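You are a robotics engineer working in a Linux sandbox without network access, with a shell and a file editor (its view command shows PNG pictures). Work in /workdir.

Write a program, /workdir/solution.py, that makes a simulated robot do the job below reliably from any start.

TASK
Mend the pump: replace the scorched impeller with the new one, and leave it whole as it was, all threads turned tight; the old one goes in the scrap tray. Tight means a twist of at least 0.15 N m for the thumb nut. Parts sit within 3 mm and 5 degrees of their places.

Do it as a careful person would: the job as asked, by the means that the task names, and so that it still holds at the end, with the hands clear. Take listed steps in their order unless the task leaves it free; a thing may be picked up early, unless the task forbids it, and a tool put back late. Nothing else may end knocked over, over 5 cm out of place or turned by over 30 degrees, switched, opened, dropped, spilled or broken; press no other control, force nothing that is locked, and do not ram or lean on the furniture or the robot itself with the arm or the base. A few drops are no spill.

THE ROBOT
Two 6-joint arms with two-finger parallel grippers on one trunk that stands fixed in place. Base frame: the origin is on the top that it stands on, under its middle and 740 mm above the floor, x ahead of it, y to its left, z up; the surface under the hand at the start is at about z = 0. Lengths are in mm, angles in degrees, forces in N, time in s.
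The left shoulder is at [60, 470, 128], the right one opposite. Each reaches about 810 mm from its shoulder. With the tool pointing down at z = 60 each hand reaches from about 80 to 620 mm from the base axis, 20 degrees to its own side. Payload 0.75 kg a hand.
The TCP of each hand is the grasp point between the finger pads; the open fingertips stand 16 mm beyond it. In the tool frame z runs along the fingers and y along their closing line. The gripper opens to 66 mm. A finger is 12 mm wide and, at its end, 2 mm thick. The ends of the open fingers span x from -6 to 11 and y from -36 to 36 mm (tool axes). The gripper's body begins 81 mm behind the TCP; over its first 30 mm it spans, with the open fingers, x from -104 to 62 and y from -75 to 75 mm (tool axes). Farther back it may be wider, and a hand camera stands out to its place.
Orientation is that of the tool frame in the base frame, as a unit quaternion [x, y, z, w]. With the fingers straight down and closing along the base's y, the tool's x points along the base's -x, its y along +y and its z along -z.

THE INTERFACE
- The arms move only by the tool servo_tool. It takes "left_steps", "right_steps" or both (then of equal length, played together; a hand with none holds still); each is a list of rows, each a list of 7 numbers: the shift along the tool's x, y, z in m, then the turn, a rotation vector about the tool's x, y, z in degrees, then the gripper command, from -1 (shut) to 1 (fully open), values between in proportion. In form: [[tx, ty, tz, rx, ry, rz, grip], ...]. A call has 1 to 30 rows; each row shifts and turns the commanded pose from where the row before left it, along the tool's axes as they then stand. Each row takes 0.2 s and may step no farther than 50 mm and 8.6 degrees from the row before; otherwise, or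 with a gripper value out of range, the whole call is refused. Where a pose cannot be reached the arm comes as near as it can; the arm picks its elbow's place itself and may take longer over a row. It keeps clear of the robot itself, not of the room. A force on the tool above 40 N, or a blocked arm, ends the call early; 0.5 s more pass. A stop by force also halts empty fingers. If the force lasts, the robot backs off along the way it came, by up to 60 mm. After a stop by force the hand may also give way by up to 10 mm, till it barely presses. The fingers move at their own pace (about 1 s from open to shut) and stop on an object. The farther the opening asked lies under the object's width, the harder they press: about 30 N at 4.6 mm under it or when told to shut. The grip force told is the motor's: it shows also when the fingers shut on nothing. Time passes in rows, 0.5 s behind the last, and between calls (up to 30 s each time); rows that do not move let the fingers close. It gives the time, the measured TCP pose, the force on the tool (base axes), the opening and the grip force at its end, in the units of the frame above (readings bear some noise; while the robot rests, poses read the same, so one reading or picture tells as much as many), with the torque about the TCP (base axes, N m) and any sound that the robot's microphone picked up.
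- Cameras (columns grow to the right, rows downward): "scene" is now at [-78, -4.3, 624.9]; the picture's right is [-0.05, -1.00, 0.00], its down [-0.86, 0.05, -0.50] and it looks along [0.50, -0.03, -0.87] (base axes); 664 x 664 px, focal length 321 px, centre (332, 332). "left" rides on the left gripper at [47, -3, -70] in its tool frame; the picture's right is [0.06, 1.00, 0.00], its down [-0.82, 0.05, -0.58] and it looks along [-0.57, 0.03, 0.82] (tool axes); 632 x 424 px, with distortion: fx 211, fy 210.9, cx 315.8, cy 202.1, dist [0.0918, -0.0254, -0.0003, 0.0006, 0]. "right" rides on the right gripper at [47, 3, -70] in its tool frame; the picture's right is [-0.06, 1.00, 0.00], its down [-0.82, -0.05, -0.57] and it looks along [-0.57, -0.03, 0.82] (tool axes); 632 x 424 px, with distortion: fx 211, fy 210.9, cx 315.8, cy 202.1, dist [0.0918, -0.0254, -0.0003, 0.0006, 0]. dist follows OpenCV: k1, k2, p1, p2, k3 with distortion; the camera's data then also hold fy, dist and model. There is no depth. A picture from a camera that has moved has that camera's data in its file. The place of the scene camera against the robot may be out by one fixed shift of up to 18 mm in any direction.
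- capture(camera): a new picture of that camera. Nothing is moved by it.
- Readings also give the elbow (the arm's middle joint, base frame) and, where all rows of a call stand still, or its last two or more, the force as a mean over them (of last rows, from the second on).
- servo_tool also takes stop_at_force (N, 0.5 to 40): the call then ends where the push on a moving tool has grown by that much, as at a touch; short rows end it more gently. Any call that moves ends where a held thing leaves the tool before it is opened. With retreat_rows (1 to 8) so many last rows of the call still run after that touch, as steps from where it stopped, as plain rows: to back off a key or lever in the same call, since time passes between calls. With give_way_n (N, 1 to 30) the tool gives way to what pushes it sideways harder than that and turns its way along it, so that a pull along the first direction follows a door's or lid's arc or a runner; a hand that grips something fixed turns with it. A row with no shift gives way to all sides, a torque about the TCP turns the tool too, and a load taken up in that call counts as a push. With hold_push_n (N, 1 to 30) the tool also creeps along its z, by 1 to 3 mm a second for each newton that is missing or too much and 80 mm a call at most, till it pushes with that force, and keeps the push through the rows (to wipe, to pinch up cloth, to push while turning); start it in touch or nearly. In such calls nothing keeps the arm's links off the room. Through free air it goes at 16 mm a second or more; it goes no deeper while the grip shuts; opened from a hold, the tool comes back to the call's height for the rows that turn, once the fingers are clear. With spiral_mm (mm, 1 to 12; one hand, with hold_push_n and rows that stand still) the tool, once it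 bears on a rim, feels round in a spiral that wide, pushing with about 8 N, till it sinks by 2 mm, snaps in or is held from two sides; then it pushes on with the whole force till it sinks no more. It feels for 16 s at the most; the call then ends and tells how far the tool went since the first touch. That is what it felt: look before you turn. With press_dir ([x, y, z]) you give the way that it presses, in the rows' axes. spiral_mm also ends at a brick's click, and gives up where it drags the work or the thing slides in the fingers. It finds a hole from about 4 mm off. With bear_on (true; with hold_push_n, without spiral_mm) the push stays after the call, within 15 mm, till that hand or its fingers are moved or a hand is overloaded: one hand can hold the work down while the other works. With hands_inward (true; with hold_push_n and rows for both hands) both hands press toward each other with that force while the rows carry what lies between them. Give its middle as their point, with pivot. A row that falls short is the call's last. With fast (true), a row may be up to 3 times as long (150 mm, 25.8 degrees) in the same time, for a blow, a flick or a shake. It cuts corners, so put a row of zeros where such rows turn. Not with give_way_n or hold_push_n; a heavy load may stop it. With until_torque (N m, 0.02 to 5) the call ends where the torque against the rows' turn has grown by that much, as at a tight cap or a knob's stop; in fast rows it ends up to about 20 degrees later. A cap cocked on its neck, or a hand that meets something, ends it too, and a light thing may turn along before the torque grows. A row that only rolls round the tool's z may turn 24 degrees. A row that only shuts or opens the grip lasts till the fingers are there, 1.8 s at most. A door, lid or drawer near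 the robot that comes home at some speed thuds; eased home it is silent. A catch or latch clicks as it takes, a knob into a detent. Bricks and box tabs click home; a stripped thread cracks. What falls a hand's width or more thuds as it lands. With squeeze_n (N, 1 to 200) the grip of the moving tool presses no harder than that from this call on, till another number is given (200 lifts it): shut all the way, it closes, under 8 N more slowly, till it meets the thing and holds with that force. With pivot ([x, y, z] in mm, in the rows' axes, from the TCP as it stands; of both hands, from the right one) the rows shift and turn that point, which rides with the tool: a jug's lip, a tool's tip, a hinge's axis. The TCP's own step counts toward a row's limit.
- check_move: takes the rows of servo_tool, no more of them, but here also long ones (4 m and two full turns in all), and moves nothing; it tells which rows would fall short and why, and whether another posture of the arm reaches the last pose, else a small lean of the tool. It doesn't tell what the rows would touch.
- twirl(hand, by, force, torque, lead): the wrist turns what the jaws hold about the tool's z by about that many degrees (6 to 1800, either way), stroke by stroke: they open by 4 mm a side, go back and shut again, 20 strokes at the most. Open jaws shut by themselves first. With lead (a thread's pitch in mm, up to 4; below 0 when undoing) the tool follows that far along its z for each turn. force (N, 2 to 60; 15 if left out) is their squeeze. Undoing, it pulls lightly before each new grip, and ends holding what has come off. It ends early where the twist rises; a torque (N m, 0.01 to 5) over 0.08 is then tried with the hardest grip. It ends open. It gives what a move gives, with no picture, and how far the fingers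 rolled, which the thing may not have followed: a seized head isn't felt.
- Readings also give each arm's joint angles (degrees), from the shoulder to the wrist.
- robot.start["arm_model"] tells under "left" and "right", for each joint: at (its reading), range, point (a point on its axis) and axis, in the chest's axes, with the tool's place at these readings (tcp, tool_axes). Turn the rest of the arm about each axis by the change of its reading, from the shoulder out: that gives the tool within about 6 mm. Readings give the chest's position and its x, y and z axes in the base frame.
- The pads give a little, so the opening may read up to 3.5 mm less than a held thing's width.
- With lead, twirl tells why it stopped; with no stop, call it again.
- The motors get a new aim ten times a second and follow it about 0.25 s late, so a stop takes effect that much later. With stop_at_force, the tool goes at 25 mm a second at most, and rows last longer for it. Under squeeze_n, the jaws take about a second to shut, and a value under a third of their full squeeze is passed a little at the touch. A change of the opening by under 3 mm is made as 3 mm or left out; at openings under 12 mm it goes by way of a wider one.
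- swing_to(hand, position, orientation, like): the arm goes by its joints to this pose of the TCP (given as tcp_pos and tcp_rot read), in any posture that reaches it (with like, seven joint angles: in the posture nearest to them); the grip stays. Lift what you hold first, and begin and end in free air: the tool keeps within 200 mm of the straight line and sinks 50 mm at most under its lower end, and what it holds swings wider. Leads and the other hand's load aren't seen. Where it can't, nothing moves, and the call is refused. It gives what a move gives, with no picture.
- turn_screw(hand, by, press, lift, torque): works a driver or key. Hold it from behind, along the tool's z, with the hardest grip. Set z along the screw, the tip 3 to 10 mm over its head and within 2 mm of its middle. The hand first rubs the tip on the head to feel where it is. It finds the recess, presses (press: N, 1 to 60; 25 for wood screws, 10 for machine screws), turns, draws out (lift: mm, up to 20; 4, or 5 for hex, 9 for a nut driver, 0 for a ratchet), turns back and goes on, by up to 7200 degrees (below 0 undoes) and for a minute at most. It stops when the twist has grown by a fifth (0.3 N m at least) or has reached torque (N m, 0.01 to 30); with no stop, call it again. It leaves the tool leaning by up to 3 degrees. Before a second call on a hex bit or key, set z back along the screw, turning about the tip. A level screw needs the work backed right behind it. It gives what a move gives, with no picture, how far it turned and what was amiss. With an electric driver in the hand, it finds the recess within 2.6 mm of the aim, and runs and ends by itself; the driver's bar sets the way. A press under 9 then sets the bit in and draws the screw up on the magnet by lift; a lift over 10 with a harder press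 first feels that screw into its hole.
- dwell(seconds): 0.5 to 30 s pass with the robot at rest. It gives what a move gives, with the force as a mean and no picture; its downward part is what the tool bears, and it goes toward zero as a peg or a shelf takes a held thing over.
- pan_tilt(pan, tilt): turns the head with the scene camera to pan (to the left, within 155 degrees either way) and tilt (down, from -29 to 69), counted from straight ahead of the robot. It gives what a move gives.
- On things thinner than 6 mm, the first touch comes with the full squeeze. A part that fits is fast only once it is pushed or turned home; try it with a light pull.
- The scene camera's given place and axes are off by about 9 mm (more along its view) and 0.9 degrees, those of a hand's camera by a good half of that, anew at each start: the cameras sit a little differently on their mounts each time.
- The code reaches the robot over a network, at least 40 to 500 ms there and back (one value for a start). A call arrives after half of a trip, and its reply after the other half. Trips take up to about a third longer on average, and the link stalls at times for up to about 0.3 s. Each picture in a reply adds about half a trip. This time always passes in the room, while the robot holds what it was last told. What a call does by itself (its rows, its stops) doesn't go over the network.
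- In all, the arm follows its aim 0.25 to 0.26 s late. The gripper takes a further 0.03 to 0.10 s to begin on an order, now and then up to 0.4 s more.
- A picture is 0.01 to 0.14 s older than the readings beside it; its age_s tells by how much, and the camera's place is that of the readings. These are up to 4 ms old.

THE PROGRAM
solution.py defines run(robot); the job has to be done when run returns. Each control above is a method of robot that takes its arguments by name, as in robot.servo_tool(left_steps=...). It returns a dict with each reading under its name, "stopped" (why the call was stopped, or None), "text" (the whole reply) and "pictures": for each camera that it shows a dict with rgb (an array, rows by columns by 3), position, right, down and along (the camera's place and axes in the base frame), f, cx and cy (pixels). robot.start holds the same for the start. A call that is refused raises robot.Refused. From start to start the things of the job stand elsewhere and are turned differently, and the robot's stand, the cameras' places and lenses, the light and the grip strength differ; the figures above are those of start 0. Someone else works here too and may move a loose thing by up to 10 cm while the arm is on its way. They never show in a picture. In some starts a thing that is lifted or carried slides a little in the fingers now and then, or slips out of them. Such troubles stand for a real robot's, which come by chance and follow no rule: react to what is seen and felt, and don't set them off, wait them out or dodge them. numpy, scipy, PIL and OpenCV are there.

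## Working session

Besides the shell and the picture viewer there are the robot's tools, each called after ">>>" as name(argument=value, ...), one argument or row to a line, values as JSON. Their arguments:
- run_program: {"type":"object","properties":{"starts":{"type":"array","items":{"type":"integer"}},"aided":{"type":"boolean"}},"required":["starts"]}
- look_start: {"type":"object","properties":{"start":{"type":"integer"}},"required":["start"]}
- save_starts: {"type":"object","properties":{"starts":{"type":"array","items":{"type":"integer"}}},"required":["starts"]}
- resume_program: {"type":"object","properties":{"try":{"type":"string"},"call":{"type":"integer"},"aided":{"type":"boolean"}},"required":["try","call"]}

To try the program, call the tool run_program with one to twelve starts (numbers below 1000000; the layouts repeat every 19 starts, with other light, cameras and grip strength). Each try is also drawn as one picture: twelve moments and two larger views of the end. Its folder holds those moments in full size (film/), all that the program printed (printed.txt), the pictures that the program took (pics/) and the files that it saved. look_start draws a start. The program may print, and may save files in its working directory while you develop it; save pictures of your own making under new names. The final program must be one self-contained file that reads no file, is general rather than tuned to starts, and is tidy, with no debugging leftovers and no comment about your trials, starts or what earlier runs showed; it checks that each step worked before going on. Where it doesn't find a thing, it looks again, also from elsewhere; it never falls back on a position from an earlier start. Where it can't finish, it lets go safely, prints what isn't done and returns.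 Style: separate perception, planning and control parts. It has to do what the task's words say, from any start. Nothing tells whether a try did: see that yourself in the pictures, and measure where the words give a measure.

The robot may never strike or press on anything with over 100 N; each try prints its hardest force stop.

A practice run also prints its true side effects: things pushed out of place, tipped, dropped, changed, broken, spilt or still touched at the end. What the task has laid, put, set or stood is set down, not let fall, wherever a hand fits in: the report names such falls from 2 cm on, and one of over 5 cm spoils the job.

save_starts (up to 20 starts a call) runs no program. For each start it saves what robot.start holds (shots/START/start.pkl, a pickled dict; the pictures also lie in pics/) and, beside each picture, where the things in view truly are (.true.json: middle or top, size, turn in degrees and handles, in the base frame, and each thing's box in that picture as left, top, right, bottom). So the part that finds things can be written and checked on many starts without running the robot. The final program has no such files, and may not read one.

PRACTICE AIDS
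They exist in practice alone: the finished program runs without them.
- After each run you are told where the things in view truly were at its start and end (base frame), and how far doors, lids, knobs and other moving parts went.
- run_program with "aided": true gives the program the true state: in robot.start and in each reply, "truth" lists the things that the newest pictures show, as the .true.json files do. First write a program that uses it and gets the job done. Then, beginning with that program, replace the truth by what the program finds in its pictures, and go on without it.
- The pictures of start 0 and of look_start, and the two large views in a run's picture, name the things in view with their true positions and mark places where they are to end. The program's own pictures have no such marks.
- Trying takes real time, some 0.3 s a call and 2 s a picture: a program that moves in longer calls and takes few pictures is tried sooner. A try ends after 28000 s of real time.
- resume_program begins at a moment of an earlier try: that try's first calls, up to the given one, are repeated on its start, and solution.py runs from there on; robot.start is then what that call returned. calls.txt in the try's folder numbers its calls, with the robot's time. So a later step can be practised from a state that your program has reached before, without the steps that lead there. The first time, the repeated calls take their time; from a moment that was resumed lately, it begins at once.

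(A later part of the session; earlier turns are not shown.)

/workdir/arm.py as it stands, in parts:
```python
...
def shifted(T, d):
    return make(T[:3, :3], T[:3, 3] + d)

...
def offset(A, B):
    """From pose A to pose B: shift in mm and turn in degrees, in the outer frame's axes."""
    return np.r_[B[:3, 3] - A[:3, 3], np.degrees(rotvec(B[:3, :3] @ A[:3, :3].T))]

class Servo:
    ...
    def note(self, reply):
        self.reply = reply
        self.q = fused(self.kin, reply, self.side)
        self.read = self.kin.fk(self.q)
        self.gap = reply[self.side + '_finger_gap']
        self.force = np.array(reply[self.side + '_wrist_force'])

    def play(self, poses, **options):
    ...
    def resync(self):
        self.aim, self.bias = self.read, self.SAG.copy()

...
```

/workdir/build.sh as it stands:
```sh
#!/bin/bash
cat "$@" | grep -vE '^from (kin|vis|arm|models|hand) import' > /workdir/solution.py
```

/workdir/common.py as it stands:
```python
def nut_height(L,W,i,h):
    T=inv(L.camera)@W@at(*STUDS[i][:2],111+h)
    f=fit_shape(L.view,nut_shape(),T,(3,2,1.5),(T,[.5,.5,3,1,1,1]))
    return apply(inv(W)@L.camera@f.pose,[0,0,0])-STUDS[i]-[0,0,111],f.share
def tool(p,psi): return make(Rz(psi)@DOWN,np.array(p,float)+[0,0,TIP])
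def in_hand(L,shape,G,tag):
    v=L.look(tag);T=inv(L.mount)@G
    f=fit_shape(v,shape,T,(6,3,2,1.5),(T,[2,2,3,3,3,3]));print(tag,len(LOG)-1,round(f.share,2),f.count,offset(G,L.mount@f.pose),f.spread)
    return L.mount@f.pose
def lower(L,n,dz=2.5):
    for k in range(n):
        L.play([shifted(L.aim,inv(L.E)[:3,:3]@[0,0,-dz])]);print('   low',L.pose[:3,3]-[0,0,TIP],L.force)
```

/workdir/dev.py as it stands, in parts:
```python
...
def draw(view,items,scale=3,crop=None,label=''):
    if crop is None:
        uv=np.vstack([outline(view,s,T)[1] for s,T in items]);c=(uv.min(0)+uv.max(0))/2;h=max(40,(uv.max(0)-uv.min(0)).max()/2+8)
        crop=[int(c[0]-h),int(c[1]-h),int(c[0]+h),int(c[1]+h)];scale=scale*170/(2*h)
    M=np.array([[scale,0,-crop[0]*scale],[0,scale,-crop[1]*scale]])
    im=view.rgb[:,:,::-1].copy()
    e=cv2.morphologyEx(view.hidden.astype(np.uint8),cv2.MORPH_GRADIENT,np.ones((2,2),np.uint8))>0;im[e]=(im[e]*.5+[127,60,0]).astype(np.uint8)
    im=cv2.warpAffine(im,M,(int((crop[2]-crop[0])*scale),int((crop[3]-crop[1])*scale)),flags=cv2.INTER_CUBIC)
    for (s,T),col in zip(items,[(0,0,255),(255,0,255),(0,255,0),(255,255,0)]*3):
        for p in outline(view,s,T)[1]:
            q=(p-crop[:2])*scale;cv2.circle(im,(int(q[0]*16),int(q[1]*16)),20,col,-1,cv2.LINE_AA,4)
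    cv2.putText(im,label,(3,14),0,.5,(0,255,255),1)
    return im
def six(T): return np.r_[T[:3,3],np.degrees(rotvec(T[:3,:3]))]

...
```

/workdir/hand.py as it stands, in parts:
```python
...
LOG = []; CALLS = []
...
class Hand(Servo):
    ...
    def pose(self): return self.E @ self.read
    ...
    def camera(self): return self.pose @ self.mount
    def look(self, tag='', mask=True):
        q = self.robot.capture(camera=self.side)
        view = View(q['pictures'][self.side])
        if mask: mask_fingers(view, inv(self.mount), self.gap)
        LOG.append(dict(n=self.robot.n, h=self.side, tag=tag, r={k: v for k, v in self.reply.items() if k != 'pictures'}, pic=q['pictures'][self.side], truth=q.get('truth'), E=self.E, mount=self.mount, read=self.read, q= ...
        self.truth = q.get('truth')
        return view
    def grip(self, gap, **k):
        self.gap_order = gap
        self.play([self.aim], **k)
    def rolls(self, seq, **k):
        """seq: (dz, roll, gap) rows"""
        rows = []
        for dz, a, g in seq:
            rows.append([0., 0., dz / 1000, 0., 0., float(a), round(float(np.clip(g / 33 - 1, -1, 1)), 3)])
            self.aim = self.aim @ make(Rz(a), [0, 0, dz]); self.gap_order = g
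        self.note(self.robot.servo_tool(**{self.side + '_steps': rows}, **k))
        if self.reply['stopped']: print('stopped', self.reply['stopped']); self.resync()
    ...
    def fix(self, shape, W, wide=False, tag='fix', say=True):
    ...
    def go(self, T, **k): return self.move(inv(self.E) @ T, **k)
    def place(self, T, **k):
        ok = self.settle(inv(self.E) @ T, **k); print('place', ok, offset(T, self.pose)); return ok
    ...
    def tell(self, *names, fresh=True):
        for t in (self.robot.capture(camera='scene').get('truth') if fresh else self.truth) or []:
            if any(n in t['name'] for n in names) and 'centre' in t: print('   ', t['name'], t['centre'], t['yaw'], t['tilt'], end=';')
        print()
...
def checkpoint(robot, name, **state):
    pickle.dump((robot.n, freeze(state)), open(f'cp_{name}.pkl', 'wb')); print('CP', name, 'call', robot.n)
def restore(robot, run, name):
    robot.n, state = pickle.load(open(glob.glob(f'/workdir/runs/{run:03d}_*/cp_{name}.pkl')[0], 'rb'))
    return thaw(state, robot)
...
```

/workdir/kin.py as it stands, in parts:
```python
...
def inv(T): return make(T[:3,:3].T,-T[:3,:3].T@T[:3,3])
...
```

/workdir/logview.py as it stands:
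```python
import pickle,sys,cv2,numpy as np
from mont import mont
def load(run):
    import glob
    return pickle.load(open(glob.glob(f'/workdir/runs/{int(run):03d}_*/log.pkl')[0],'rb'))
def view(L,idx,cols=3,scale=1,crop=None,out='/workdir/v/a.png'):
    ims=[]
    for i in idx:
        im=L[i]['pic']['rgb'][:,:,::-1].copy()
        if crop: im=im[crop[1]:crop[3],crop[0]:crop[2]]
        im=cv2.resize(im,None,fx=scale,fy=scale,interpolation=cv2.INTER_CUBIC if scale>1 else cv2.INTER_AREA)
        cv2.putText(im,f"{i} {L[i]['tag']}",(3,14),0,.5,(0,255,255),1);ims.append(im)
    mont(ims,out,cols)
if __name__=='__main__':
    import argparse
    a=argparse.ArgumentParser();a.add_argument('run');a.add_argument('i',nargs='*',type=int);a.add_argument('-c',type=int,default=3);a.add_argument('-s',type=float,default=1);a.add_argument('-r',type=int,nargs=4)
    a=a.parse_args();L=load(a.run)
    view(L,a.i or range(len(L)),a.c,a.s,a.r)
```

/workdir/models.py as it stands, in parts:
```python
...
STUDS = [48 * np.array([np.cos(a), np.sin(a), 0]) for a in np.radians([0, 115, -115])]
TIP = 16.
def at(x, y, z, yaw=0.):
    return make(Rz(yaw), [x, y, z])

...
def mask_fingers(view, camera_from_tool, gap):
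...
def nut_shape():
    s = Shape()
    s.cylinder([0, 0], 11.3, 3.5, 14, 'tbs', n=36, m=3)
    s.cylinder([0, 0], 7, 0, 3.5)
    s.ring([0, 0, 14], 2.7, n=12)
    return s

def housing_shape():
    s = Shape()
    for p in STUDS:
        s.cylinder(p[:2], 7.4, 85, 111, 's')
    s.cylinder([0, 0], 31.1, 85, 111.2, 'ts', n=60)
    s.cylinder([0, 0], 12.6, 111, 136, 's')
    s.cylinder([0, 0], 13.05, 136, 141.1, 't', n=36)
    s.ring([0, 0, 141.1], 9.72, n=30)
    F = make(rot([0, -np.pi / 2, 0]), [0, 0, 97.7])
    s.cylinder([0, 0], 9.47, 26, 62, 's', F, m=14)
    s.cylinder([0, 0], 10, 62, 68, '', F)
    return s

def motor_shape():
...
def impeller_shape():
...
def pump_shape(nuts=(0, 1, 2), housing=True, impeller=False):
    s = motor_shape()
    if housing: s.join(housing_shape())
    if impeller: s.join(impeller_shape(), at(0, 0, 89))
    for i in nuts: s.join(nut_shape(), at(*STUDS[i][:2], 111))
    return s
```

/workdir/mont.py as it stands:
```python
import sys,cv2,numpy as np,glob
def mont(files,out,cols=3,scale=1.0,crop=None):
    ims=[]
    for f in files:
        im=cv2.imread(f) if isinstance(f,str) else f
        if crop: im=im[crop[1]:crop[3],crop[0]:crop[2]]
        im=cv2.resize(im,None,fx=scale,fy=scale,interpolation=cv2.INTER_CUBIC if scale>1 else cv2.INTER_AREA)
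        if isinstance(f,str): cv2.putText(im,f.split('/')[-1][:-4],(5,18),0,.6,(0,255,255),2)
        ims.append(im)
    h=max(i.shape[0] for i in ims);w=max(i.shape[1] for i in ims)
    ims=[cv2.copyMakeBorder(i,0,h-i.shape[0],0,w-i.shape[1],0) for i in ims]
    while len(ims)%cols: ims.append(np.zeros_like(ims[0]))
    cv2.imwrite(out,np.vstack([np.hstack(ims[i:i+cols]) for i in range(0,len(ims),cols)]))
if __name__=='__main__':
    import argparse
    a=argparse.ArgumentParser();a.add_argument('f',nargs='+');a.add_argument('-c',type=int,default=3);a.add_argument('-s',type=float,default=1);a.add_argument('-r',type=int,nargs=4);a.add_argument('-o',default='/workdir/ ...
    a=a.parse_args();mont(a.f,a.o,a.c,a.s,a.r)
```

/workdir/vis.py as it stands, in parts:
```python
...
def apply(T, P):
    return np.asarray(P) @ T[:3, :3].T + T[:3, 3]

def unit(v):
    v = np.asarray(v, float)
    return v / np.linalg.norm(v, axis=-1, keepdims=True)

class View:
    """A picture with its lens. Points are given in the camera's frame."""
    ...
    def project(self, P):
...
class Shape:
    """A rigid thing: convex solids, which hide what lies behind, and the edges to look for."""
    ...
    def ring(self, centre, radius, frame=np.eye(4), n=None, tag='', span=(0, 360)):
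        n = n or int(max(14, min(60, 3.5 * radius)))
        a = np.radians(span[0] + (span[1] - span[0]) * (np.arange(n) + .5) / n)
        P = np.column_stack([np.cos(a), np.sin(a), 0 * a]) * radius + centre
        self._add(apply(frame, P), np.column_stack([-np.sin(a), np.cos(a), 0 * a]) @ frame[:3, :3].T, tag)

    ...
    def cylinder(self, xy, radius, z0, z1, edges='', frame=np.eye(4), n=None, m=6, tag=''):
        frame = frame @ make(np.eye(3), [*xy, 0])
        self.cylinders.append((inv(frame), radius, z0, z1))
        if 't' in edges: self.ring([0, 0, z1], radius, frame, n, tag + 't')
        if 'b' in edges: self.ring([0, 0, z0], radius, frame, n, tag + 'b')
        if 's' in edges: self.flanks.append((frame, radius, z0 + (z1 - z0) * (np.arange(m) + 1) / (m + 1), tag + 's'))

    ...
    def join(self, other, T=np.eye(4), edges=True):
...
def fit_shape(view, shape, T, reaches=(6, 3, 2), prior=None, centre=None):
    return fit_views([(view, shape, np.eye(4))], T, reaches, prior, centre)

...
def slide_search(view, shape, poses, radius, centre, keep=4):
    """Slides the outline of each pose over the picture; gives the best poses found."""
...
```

View /workdir/v/a.png

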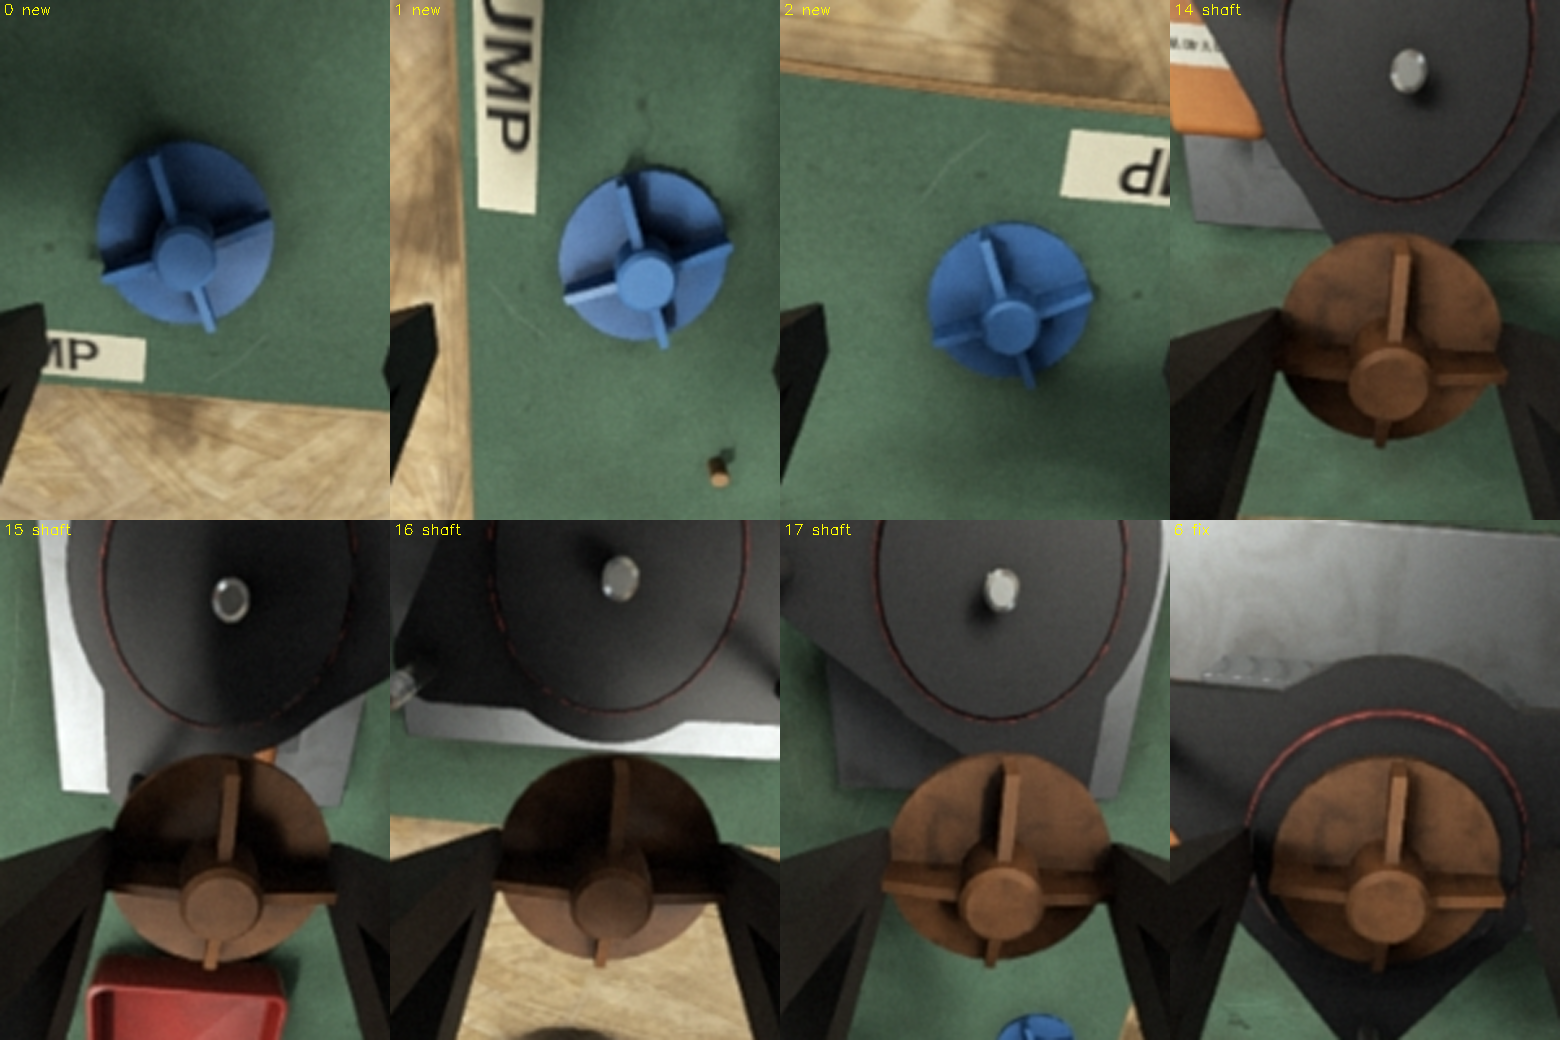

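```bash
cd /workdir && cat > fit8.py <<'E'
from dev import *
from models import *
W=at(279.3,20.2,0)
def views(L,idx):
    out=[]
    for i in idx:
        l=L[i];v=View(l['pic']);mask_fingers(v,inv(l['mount']),l['gap']);out.append((v,inv(l['E']@l['read']@l['mount'])@W,l))
    return out
if __name__=='__main__':
    V=views(load(16),[12,13,14,15,16,17])
    def build(G,arg):
        s=motor_shape();s.cylinder([0,0],G['r'],88,G['z1'],'s',m=6);s.cylinder([0,0],G['rt'],G['z1'],G['z'],'t');return s
    ims=[]
    for v,T,l in V[2:]:
        f=fit_shape(v,motor_shape(),T,(6,3,2,1.5),centre=[0,0,100]);print(f.share,f.spread)
        for z in (97,101):
            c=v.project(apply(f.pose,[0,0,95]))
            ims.append(draw(v,[(build(dict(r=3,z1=z-1,rt=2.2,z=z),0),f.pose)],12,[int(c[0]-16),int(c[1]-16),int(c[0]+16),int(c[1]+16)],str(z)))
    V=views(load(14),[55,58,59,60,61])
    for v,T,l in V[:1]:
        s=pump_shape(());f=fit_shape(v,s,T,(6,3,2,1.5),centre=[0,0,100])
    G=inv(V[0][2]['read']@V[0][2]['mount'])
    Th=V[0][1]
    hs=housing_shape()
    for p in STUDS: hs.ring([*p[:2],111],3.2);hs.ring([*p[:2],111],7.4)
    for v,T,l in V[1:]:
        h=fit_shape(v,hs,Th,(6,3,2,1.5),centre=[0,0,110]);Th=h.pose
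        m=motor_shape().join(hs,inv(T)@Th,edges=False)
        f=fit_shape(v,m,T,(6,3,2,1.5),(T,[2,2,2,.5,.5,.5]),centre=[0,0,110]);print(h.share,f.share,f.count,f.spread,six(inv(T)@f.pose@at(0,0,110))-[0,0,110,0,0,0],six(inv(f.pose)@Th))
        ims.append(draw(v,[(hs,Th),(m,f.pose)],1.7,[205,20,431,246]))
    mont(ims,'v/a.png',4)
E
python fit8.py
```

```text
0.6570048309178744 [0.05 0.09 0.19 0.14 0.12 0.07]Traceback (most recent call last):
  File "/workdir/fit8.py", line 18, in <module>
    ims.append(draw(v,[(build(dict(r=3,z1=z-1,rt=2.2,z=z),0),f.pose)],12,[int(c[0]-16),int(c[1]-16),int(c[0]+16),int(c[1]+16)],str(z)))
               ~~~~^^^^^^^^^^^^^^^^^^^^^^^^^^^^^^^^^^^^^^^^^^^^^^^^^^^^^^^^^^^^^^^^^^^^^^^^^^^^^^^^^^^^^^^^^^^^^^^^^^^^^^^^^^^^^^^^^^^
  File "/workdir/dev.py", line 12, in draw
    im=cv2.warpAffine(im,M,(int((crop[2]-crop[0])*scale),int((crop[3]-crop[1])*scale)),flags=cv2.INTER_CUBIC)
cv2.error: OpenCV(4.12.0) /io/opencv/modules/imgproc/src/imgwarp.cpp:2729: error: (-215:Assertion failed) (M0.type() == CV_32F || M0.type() == CV_64F) && M0.rows == 2 && M0.cols == 3 in function 'warpAffine'
```

View /workdir/v/a.png

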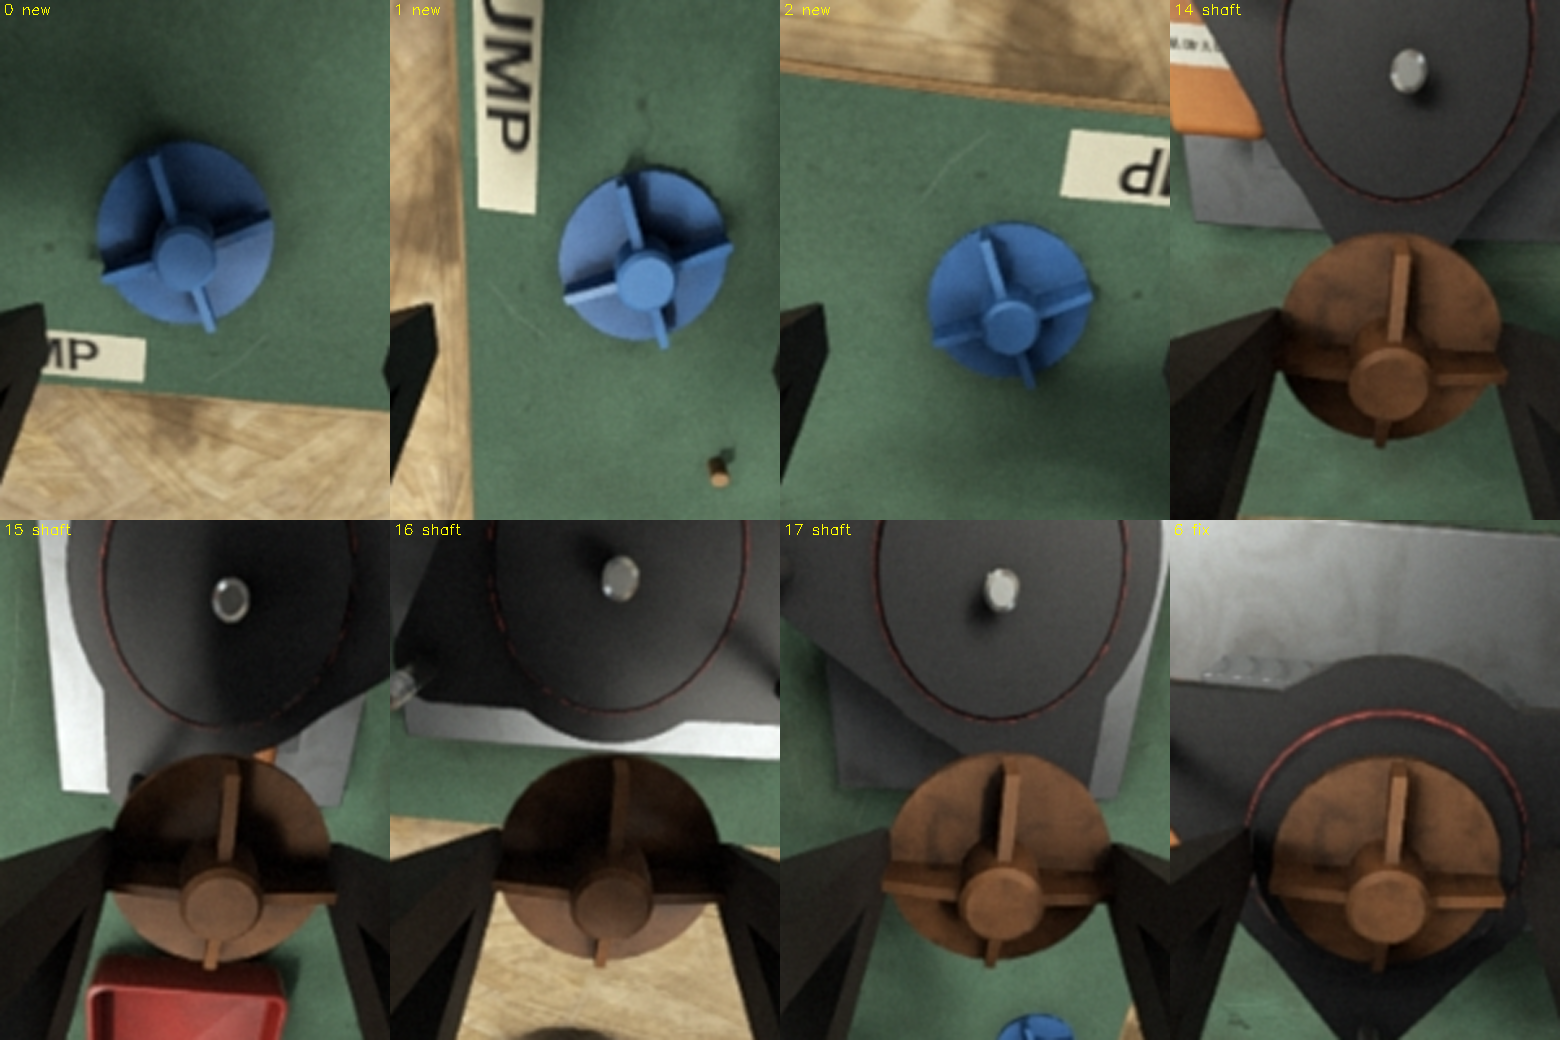

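```bash
cd /workdir && sed -i 's/M=np.array(\[\[scale,0,-crop\[0\]\*scale\],\[0,scale,-crop\[1\]\*scale\]\])/M=np.array([[scale,0,-crop[0]*scale],[0,scale,-crop[1]*scale]],float)/' dev.py && python fit8.py
```

```text
0.6570048309178744 [0.05 0.09 0.19 0.14 0.12 0.07]
0.6927083333333334 [0.08 0.09 0.19 0.15 0.09 0.1 ]
0.8838383838383839 [0.05 0.08 0.15 0.1  0.08 0.07]
0.685 [0.07 0.08 0.17 0.17 0.09 0.1 ]
0.7677902621722846 0.7777777777777778 63 [0.16 0.39 0.35 0.22 0.13 0.08] [ 0.19  0.11 -0.36 -0.13 -0.35  0.03] [ 0.35  0.67 15.98  0.42 -0.32 -0.09]
0.7686567164179104 0.7640449438202247 68 [0.14 0.29 0.37 0.18 0.12 0.09] [ 0.76  0.12 -1.16 -0.13  0.05  0.07] [ 1.16  0.6  27.2   0.33 -1.23 -0.01]
0.7453874538745388 0.7247706422018348 79 [0.15 0.29 0.42 0.19 0.13 0.1 ] [ 1.16 -0.51 -0.38  0.07 -0.09  0.14] [-1.51 -0.26 43.3  -0.19 -1.7  -0.39]
0.7416974169741697 0.704225352112676 100 [0.12 0.15 0.36 0.13 0.11 0.1 ] [ 1.93  0.27 -0.65 -0.28  0.15  0.1 ] [ 0.43 -0.46 56.09 -0.   -1.96 -0.38]
```

View /workdir/v/a.png

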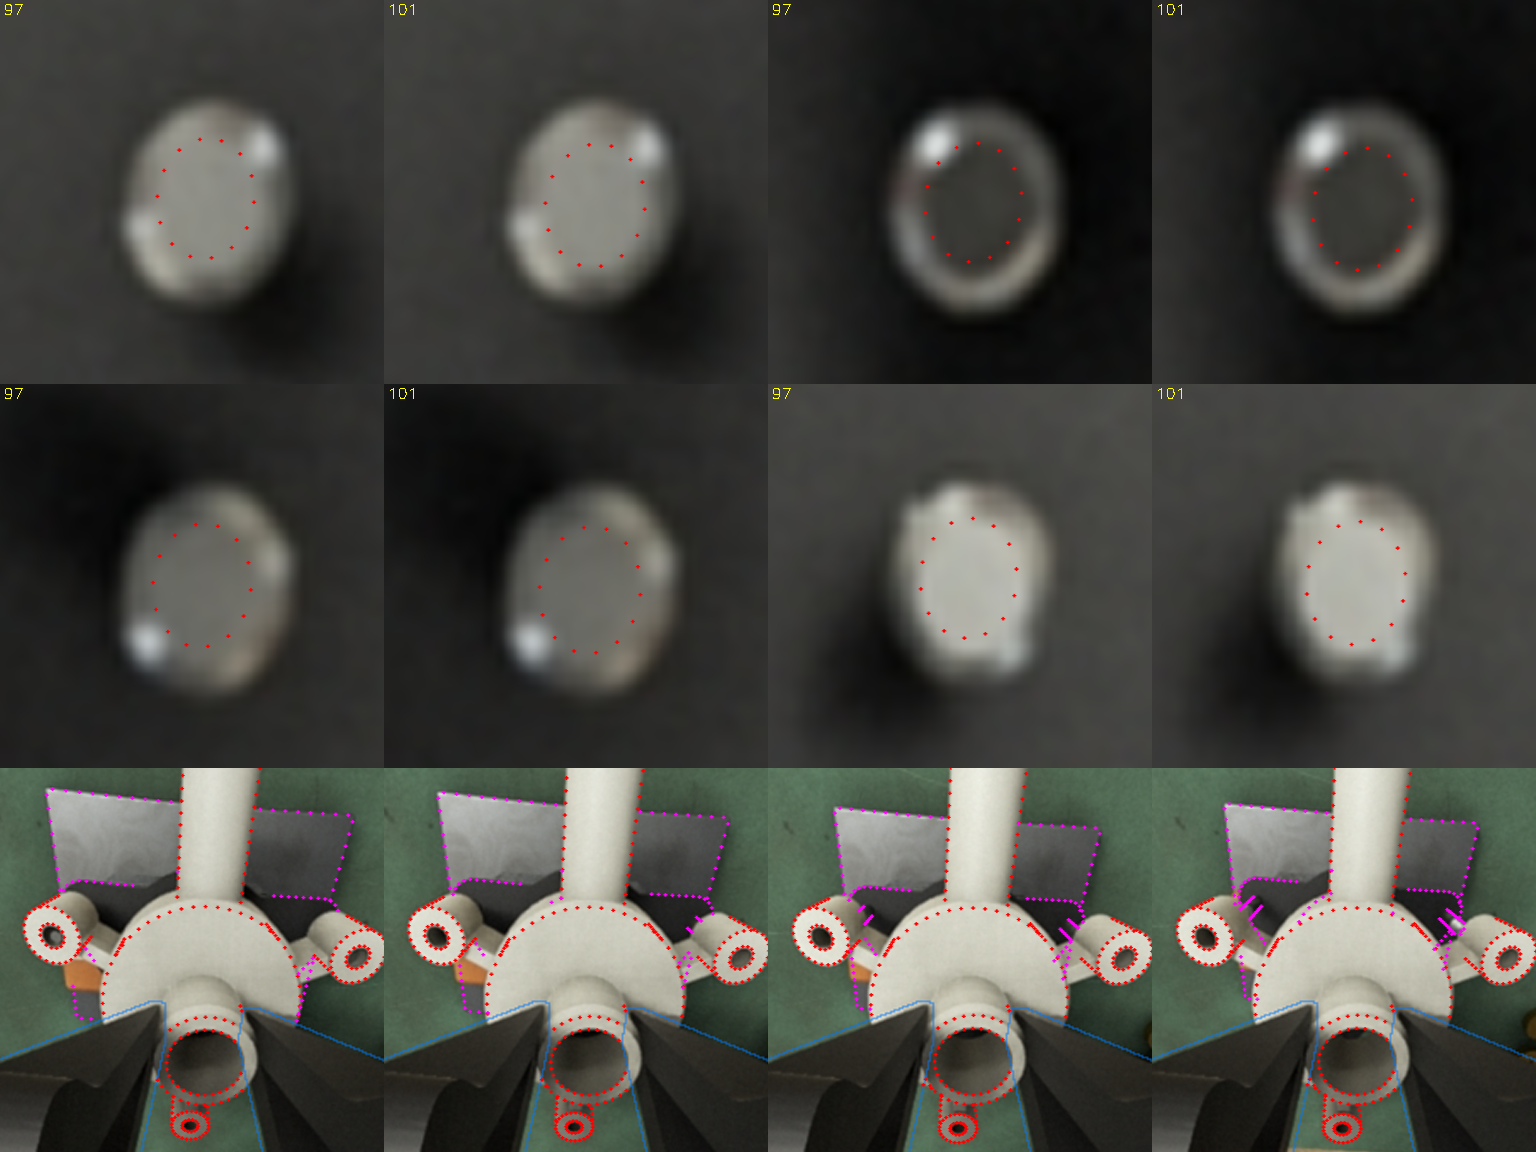

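```bash
cd /workdir && python - <<'E'
s=open('models.py').read()
s=s.replace("""        s.cylinder(p[:2], 7.4, 85, 111, 's')
""","""        s.cylinder(p[:2], 7.4, 85, 111, 'ts', n=20)
        s.ring([*p[:2], 111], 3.15, n=12)
""")
open('models.py','w').write(s)
E
cat >> common.py <<'E'
def sight(L,held,G,fixed,W,tag,centre=(0,0,0)):
    view=L.view=L.look(tag);T=inv(L.mount)@G
    h=fit_shape(view,held,T,(4,3,2,1.5),(T,[2,2,2,3,3,3]),centre);G=L.mount@h.pose
    T=inv(L.camera)@W
    f=fit_shape(view,Shape().join(fixed).join(held,inv(T)@h.pose,edges=False),T,(6,3,2,1.5),(T,[2,2,2,.5,.5,.5]),[0,0,110])
    if f.share>.5 and f.count>25: L.E=W@inv(f.pose)@inv(L.mount)@inv(L.read)
    LOG[-1]['E']=L.E;LOG[-1]['G']=G
    return G,(round(h.share,2),round(f.share,2),f.count)
def find(L,shape,X,tag,centre,yaws=(0,)):
    view=L.look(tag);T=inv(L.camera)@X;c=np.array(centre,float);ray=unit(apply(T,c))
    seeds=slide_search(view,shape,[shifted(T,ray*d)@at(0,0,0,a) for d in (-8,-4,0,4,8) for a in yaws],30,c,4)
    f=max((fit_shape(view,shape,S,(5,3,2,1.5),(S,[9,9,9,1.5,1.5,9]),c) for S in seeds),key=lambda f:f.share)
    Y=L.camera@f.pose;print('find',tag,len(LOG)-1,round(f.share,2),f.count,offset(X,Y));return Y
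def upright(X):
    return at(*X[:3,3],np.degrees(np.arctan2(X[1,0],X[0,0])))
def insert(L,held,G,fixed,W,X,entry,tag,centre=(0,0,0),fmax=12):
    """X: seat pose in the world; entry: height above the seat where it first can touch"""
    c=at(*centre)
    def see():
        nonlocal G
        G,q=sight(L,held,G,fixed,W,tag,centre);e=offset(X@c,L.pose@G@c);print('  ',tag,len(LOG)-1,q,e,L.force);return e
    T=lambda h:shifted(X,[0,0,h])@inv(G)
    L.go(T(entry+18));see();L.go(T(entry+8),step=3);see()
    for k in range(3):
        L.place(T(entry+3),tol=(.3,.3,1.2,.5,.5,.4));e=see()
        if np.hypot(*e[:2])<.45: break
    z=e[2]
    for k in range(30):
        L.play([shifted(L.aim,inv(L.E)[:3,:3]@[-.5*e[0],-.5*e[1],-3])]);e=see()
        if L.force[2]>fmax: break
    return G,e
E
cat > exp12.py <<'E'
CALLS14=pickle.load(open('/workdir/runs/014_start0/calls.pkl','rb'))
def main(robot):
    S=restore(robot,14,'h2');L,R=S['L'],S['R']
    L.note(CALLS14[-2][3]);L.resync();L.go(tool([230,50,190],-200))
    W=at(279.3,20.2,0);sh=pump_shape((),False,True);bare=pump_shape((),False)
    over=lambda z:tool([279.3,20.2,z],0)
    L.grip(53);L.go(over(150));L.fix(sh,W,True);L.go(over(128),step=5);L.fix(sh,W)
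    L.go(over(108),step=4);L.place(over(108));L.fix(sh,W)
    L.go(over(93),step=3);L.place(over(91));L.fix(sh,W)
    L.grip(0);print('gap',L.gap,L.force);G=inv(L.pose)@W@at(0,0,89)
    for k in range(5):
        L.play([shifted(L.aim,[0,0,2.5])]);print(L.pose[:3,3]-[0,0,TIP],L.force,L.gap)
    L.go(over(125),step=3)
    G,e=insert(L,impeller_shape(),G,bare,W,W@at(0,0,89),14,'imp',fmax=20);print([l for l in L.reply['text'].split('\n') if not l.startswith(('left','right','chest','head'))])
    L.grip(53);L.go(over(150),step=4);L.fix(sh,W);L.tell('motor','scor',fresh=False)
    checkpoint(robot,'a',L=L,R=R)
    L.go(over(170));L.grip(44);L.go(tool([392,262,170],-90));L.go(tool([392,262,90],-90))
    X=find(L,housing_shape(),at(392,262,-74,2),'housing',[0,0,111],(-5,0,5))
    g=lambda X,z:upright(X)@tool([0,0,z],-90)
    L.go(g(X,146),step=5);L.place(g(X,146));X=find(L,housing_shape(),X,'housing',[0,0,111])
    L.go(g(X,120),step=4);L.place(g(X,117));X=find(L,housing_shape(),X,'housing',[0,0,111])
    L.grip(0);G=inv(L.pose)@X;print('gap',L.gap);L.go(shifted(L.pose,[0,0,130]),step=15);G=in_hand(L,housing_shape(),G,'housing')
    G,e=insert(L,housing_shape(),G,pump_shape((),False),W,W,38,'housing',(0,0,85))
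    L.grip(44);L.go(tool([279.3,20.2,165],-90),step=4);L.fix(pump_shape(()),W);L.tell('motor','hous',fresh=False)
    checkpoint(robot,'b',L=L,R=R)
    L.grip(34);L.go(tool([338,173,165],0));L.go(tool([338,173,50],0))
    X=find(L,nut_shape(),at(338,173,11),'nut',[0,0,12]);g=lambda X,z:tool(X[:3,3]+[0,0,z],0)
    L.go(g(X,22),step=5);L.place(g(X,22));X=find(L,nut_shape(),X,'nut',[0,0,12])
    L.go(g(X,6),step=4);L.place(g(X,4.5));X=find(L,nut_shape(),X,'nut',[0,0,12])
    L.grip(0);G=inv(L.pose)@X;print('gap',L.gap);L.go(shifted(L.pose,[0,0,140]),step=15);G=in_hand(L,nut_shape(),G,'nut')
    psi=-65+48;sh=pump_shape(())
    L.go(tool([259,64,160],psi))
    G,e=insert(L,nut_shape(),G,sh,W,W@at(*STUDS[1][:2],115.8,psi),7.2,'nut',fmax=5)
    checkpoint(robot,'c',L=L,R=R)
    p=apply(W,STUDS[1]);over=lambda z:tool(p+[0,0,z],psi);h=4.8
    L.rolls([(0,24,0)]*4+[(0,0,0),(0,0,31)]+[(0,-24,31)]*4+[(0,0,31)]);L.place(over(115.5+h),tol=(.8,.8,1.2,1,1,2))
    stroke=[(0,0,0)]+[(0,24,0)]*4+[(0,0,0),(0,0,31)]+[(0,-24,31)]*4+[(0,0,31)]
    for k in range(14):
        L.rolls(stroke*2);f=L.fix(sh,W,say=False)
        d,s=nut_height(L,W,1,h);h=d[2];e=offset(over(116+h),L.pose)
        print(k,round(f.share,2),'nut',d,round(s,2),'hand',e,[(t['centre'],t['yaw']) for t in L.truth if t['name']=='thumb nut' and t['centre'][2]>100])
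        if np.hypot(*e[:2])>1.5 or abs(e[2])>2: L.place(over(116+h),tol=(.8,.8,1.2,1,1,2))
        if h<1.0: break
    for k in range(8):
        L.grip(0)
        for j in range(4):
            L.rolls([(0,8,0)]*3,until_torque=.25);print('   ',L.reply['left_torque'],L.reply['left_joint angles'][-1],L.reply['left_grip_force'])
            if L.reply['stopped']: break
        stop=L.reply['stopped']
        if stop:print(L.reply['text'])
        L.grip(31);L.go(over(116));L.place(over(116),tol=(.8,.8,1.2,1,1,2));L.fix(sh,W,say=False);print(nut_height(L,W,1,0),[(t['centre'],t['yaw']) for t in L.truth if 'centre' in t and t['centre'][2]>60])
        if stop: break
    checkpoint(robot,'d',L=L,R=R)
    L.go(over(165),step=4)
E
./build.sh kin.py arm.py vis.py models.py hand.py common.py exp12.py
```

```text
(no output)
```

>>> resume_program(
  try="014_start0",
  call=355,
  aided=true,
)

```text
start 0: the program ran to its end; ended at 914 s after 325 calls; force stops 0; side effects: none; picture: runs/017_start0/film.png
truly, at the start (base frame, mm): pump housing middle [273.0, 20.0, 113.0], turned -90.0 degrees; new impeller middle [230.0, 237.0, 20.0], turned 24.0 degrees; thumb nut middle [327.0, 20.0, 118.0], turned -90.0 degrees; thumb nut middle [259.0, 64.0, 118.0], turned -90.0 degrees; thumb nut middle [259.0, -23.0, 118.0], turned -90.0 degrees; scorched impeller middle [279.0, 20.0, 98.0], turned -90.0 degrees; pump scrap top [281.0, -195.0, 15.0], turned -90.0 degrees; pump motor middle [280.0, 20.0, 67.0], turned -90.0 degrees; scrap tray middle [281.0, -195.0, 25.0], turned -90.0 degrees; pump job board middle [341.0, 20.0, 17.0], turned -90.0 degrees; pump leaflet middle [611.0, -250.0, 133.0], turned -90.0 degrees
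truly, at the end (base frame, mm): pump housing middle [271.0, 22.0, 113.0], turned -88.0 degrees; new impeller middle [230.0, 237.0, 20.0], turned 24.0 degrees; thumb nut middle [352.0, 228.0, 18.0], turned -111.0 degrees; thumb nut middle [255.0, 65.0, 118.0], turned 89.0 degrees; thumb nut middle [400.0, 176.0, 18.0], turned -10.0 degrees; pump scrap top [281.0, -195.0, 15.0], turned -90.0 degrees; pump motor middle [278.0, 22.0, 67.0], turned -88.0 degrees; pump job board middle [341.0, 20.0, 17.0], turned -90.0 degrees; scrap tray middle [281.0, -195.0, 25.0], turned -90.0 degrees; pump leaflet middle [611.0, -250.0, 133.0], turned -90.0 degrees
3.0], -88.0), ([255.0, 65.0, 119.0], -57.0), ([277.0, 22.0, 98.0], -88.0), ([278.0, 22.0, 67.0], -88.0), ([611.0, -250.0, 133.0], -90.0)]
    [0.11, 0.04, 0.03] 27.2 29.9
    [-0.11, -0.07, -0.01] 3.3 29.9
    [0.13, -0.1, 0.05] -20.8 29.9
    [0.06, -0.15, 0.01] -44.8 29.6
place True [ 0.39  0.49  0.67 -0.31 -0.02 -0.16]
(array([0.37, 0.25, 0.29]), 0.9027777777777778) [([271.0, 22.0, 113.0], -88.0), ([255.0, 65.0, 119.0], -151.0), ([277.0, 22.0, 98.0], -88.0), ([278.0, 22.0, 67.0], -88.0), ([611.0, -250.0, 133.0], -90.0)]
    [0.23, -0.04, 0.05] 27.5 30.3
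    [0.17, -0.04, 0.03] 3.5 30.3
    [0.12, -0.1, 0.02] -20.6 30.2
    [-0.04, 0.02, 0.01] -44.3 29.6
place True [ 0.41 -0.6   0.16 -0.05 -0.24  0.2 ]
(array([0.34, 0.2 , 0.06]), 0.9027777777777778) [([271.0, 22.0, 113.0], -88.0), ([255.0, 65.0, 119.0], 113.0), ([277.0, 22.0, 98.0], -88.0), ([278.0, 22.0, 67.0], -88.0), ([611.0, -250.0, 133.0], -90.0)]
    [0.06, -0.16, 0.0] 27.5 30.0
    [-0.01, -0.18, 0.03] 3.4 30.2
    [-0.12, -0.19, 0.03] -20.6 29.8
    [-0.04, -0.28, 0.02] -44.8 30.2
place True [ 0.44 -0.39  0.23 -0.13 -0.28  0.14]
(array([0.22, 0.26, 0.19]), 0.9305555555555556) [([271.0, 22.0, 113.0], -88.0), ([255.0, 65.0, 119.0], 17.0), ([277.0, 22.0, 98.0], -88.0), ([278.0, 22.0, 67.0], -88.0), ([611.0, -250.0, 133.0], -90.0)]
    [-0.06, 0.08, 0.02] 27.7 29.9
    [0.05, 0.06, 0.03] 3.6 30.3
    [0.02, 0.05, 0.04] -20.4 29.9
    [0.09, 0.11, 0.03] -44.1 30.1
place True [ 0.61  0.25  0.39 -0.09 -0.04 -0.05]
(array([ 0.35,  0.29, -0.13]), 0.9305555555555556) [([271.0, 22.0, 113.0], -88.0), ([255.0, 65.0, 119.0], -77.0), ([277.0, 22.0, 98.0], -88.0), ([278.0, 22.0, 67.0], -88.0), ([611.0, -250.0, 133.0], -90.0)]
    [0.06, -0.02, 0.05] 27.7 30.2
    [-0.09, 0.0, -0.01] 3.6 29.5
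    [-0.14, -0.17, 0.01] -20.3 29.5
    [-0.25, -0.16, 0.02] -44.4 29.9
place True [ 0.15  0.34 -0.42 -0.03 -0.03  0.02]
(array([ 0.37,  0.25, -0.47]), 0.9305555555555556) [([271.0, 22.0, 113.0], -88.0), ([255.0, 65.0, 118.0], -176.0), ([277.0, 22.0, 98.0], -88.0), ([278.0, 22.0, 67.0], -88.0), ([611.0, -250.0, 133.0], -90.0)]
    [0.16, -0.06, 0.02] 27.6 30.5
    [0.13, -0.19, 0.05] 3.5 29.7
    [0.13, -0.18, 0.02] -20.4 29.7
    [0.17, 0.06, 0.03] -44.3 29.9
place True [-0.19 -0.37  1.01 -0.11  0.03 -0.14]
(array([ 0.31,  0.26, -0.71]), 0.9166666666666666) [([271.0, 22.0, 113.0], -88.0), ([255.0, 65.0, 118.0], 89.0), ([277.0, 22.0, 98.0], -88.0), ([278.0, 22.0, 67.0], -88.0), ([611.0, -250.0, 133.0], -90.0)]
CP d call 679
```

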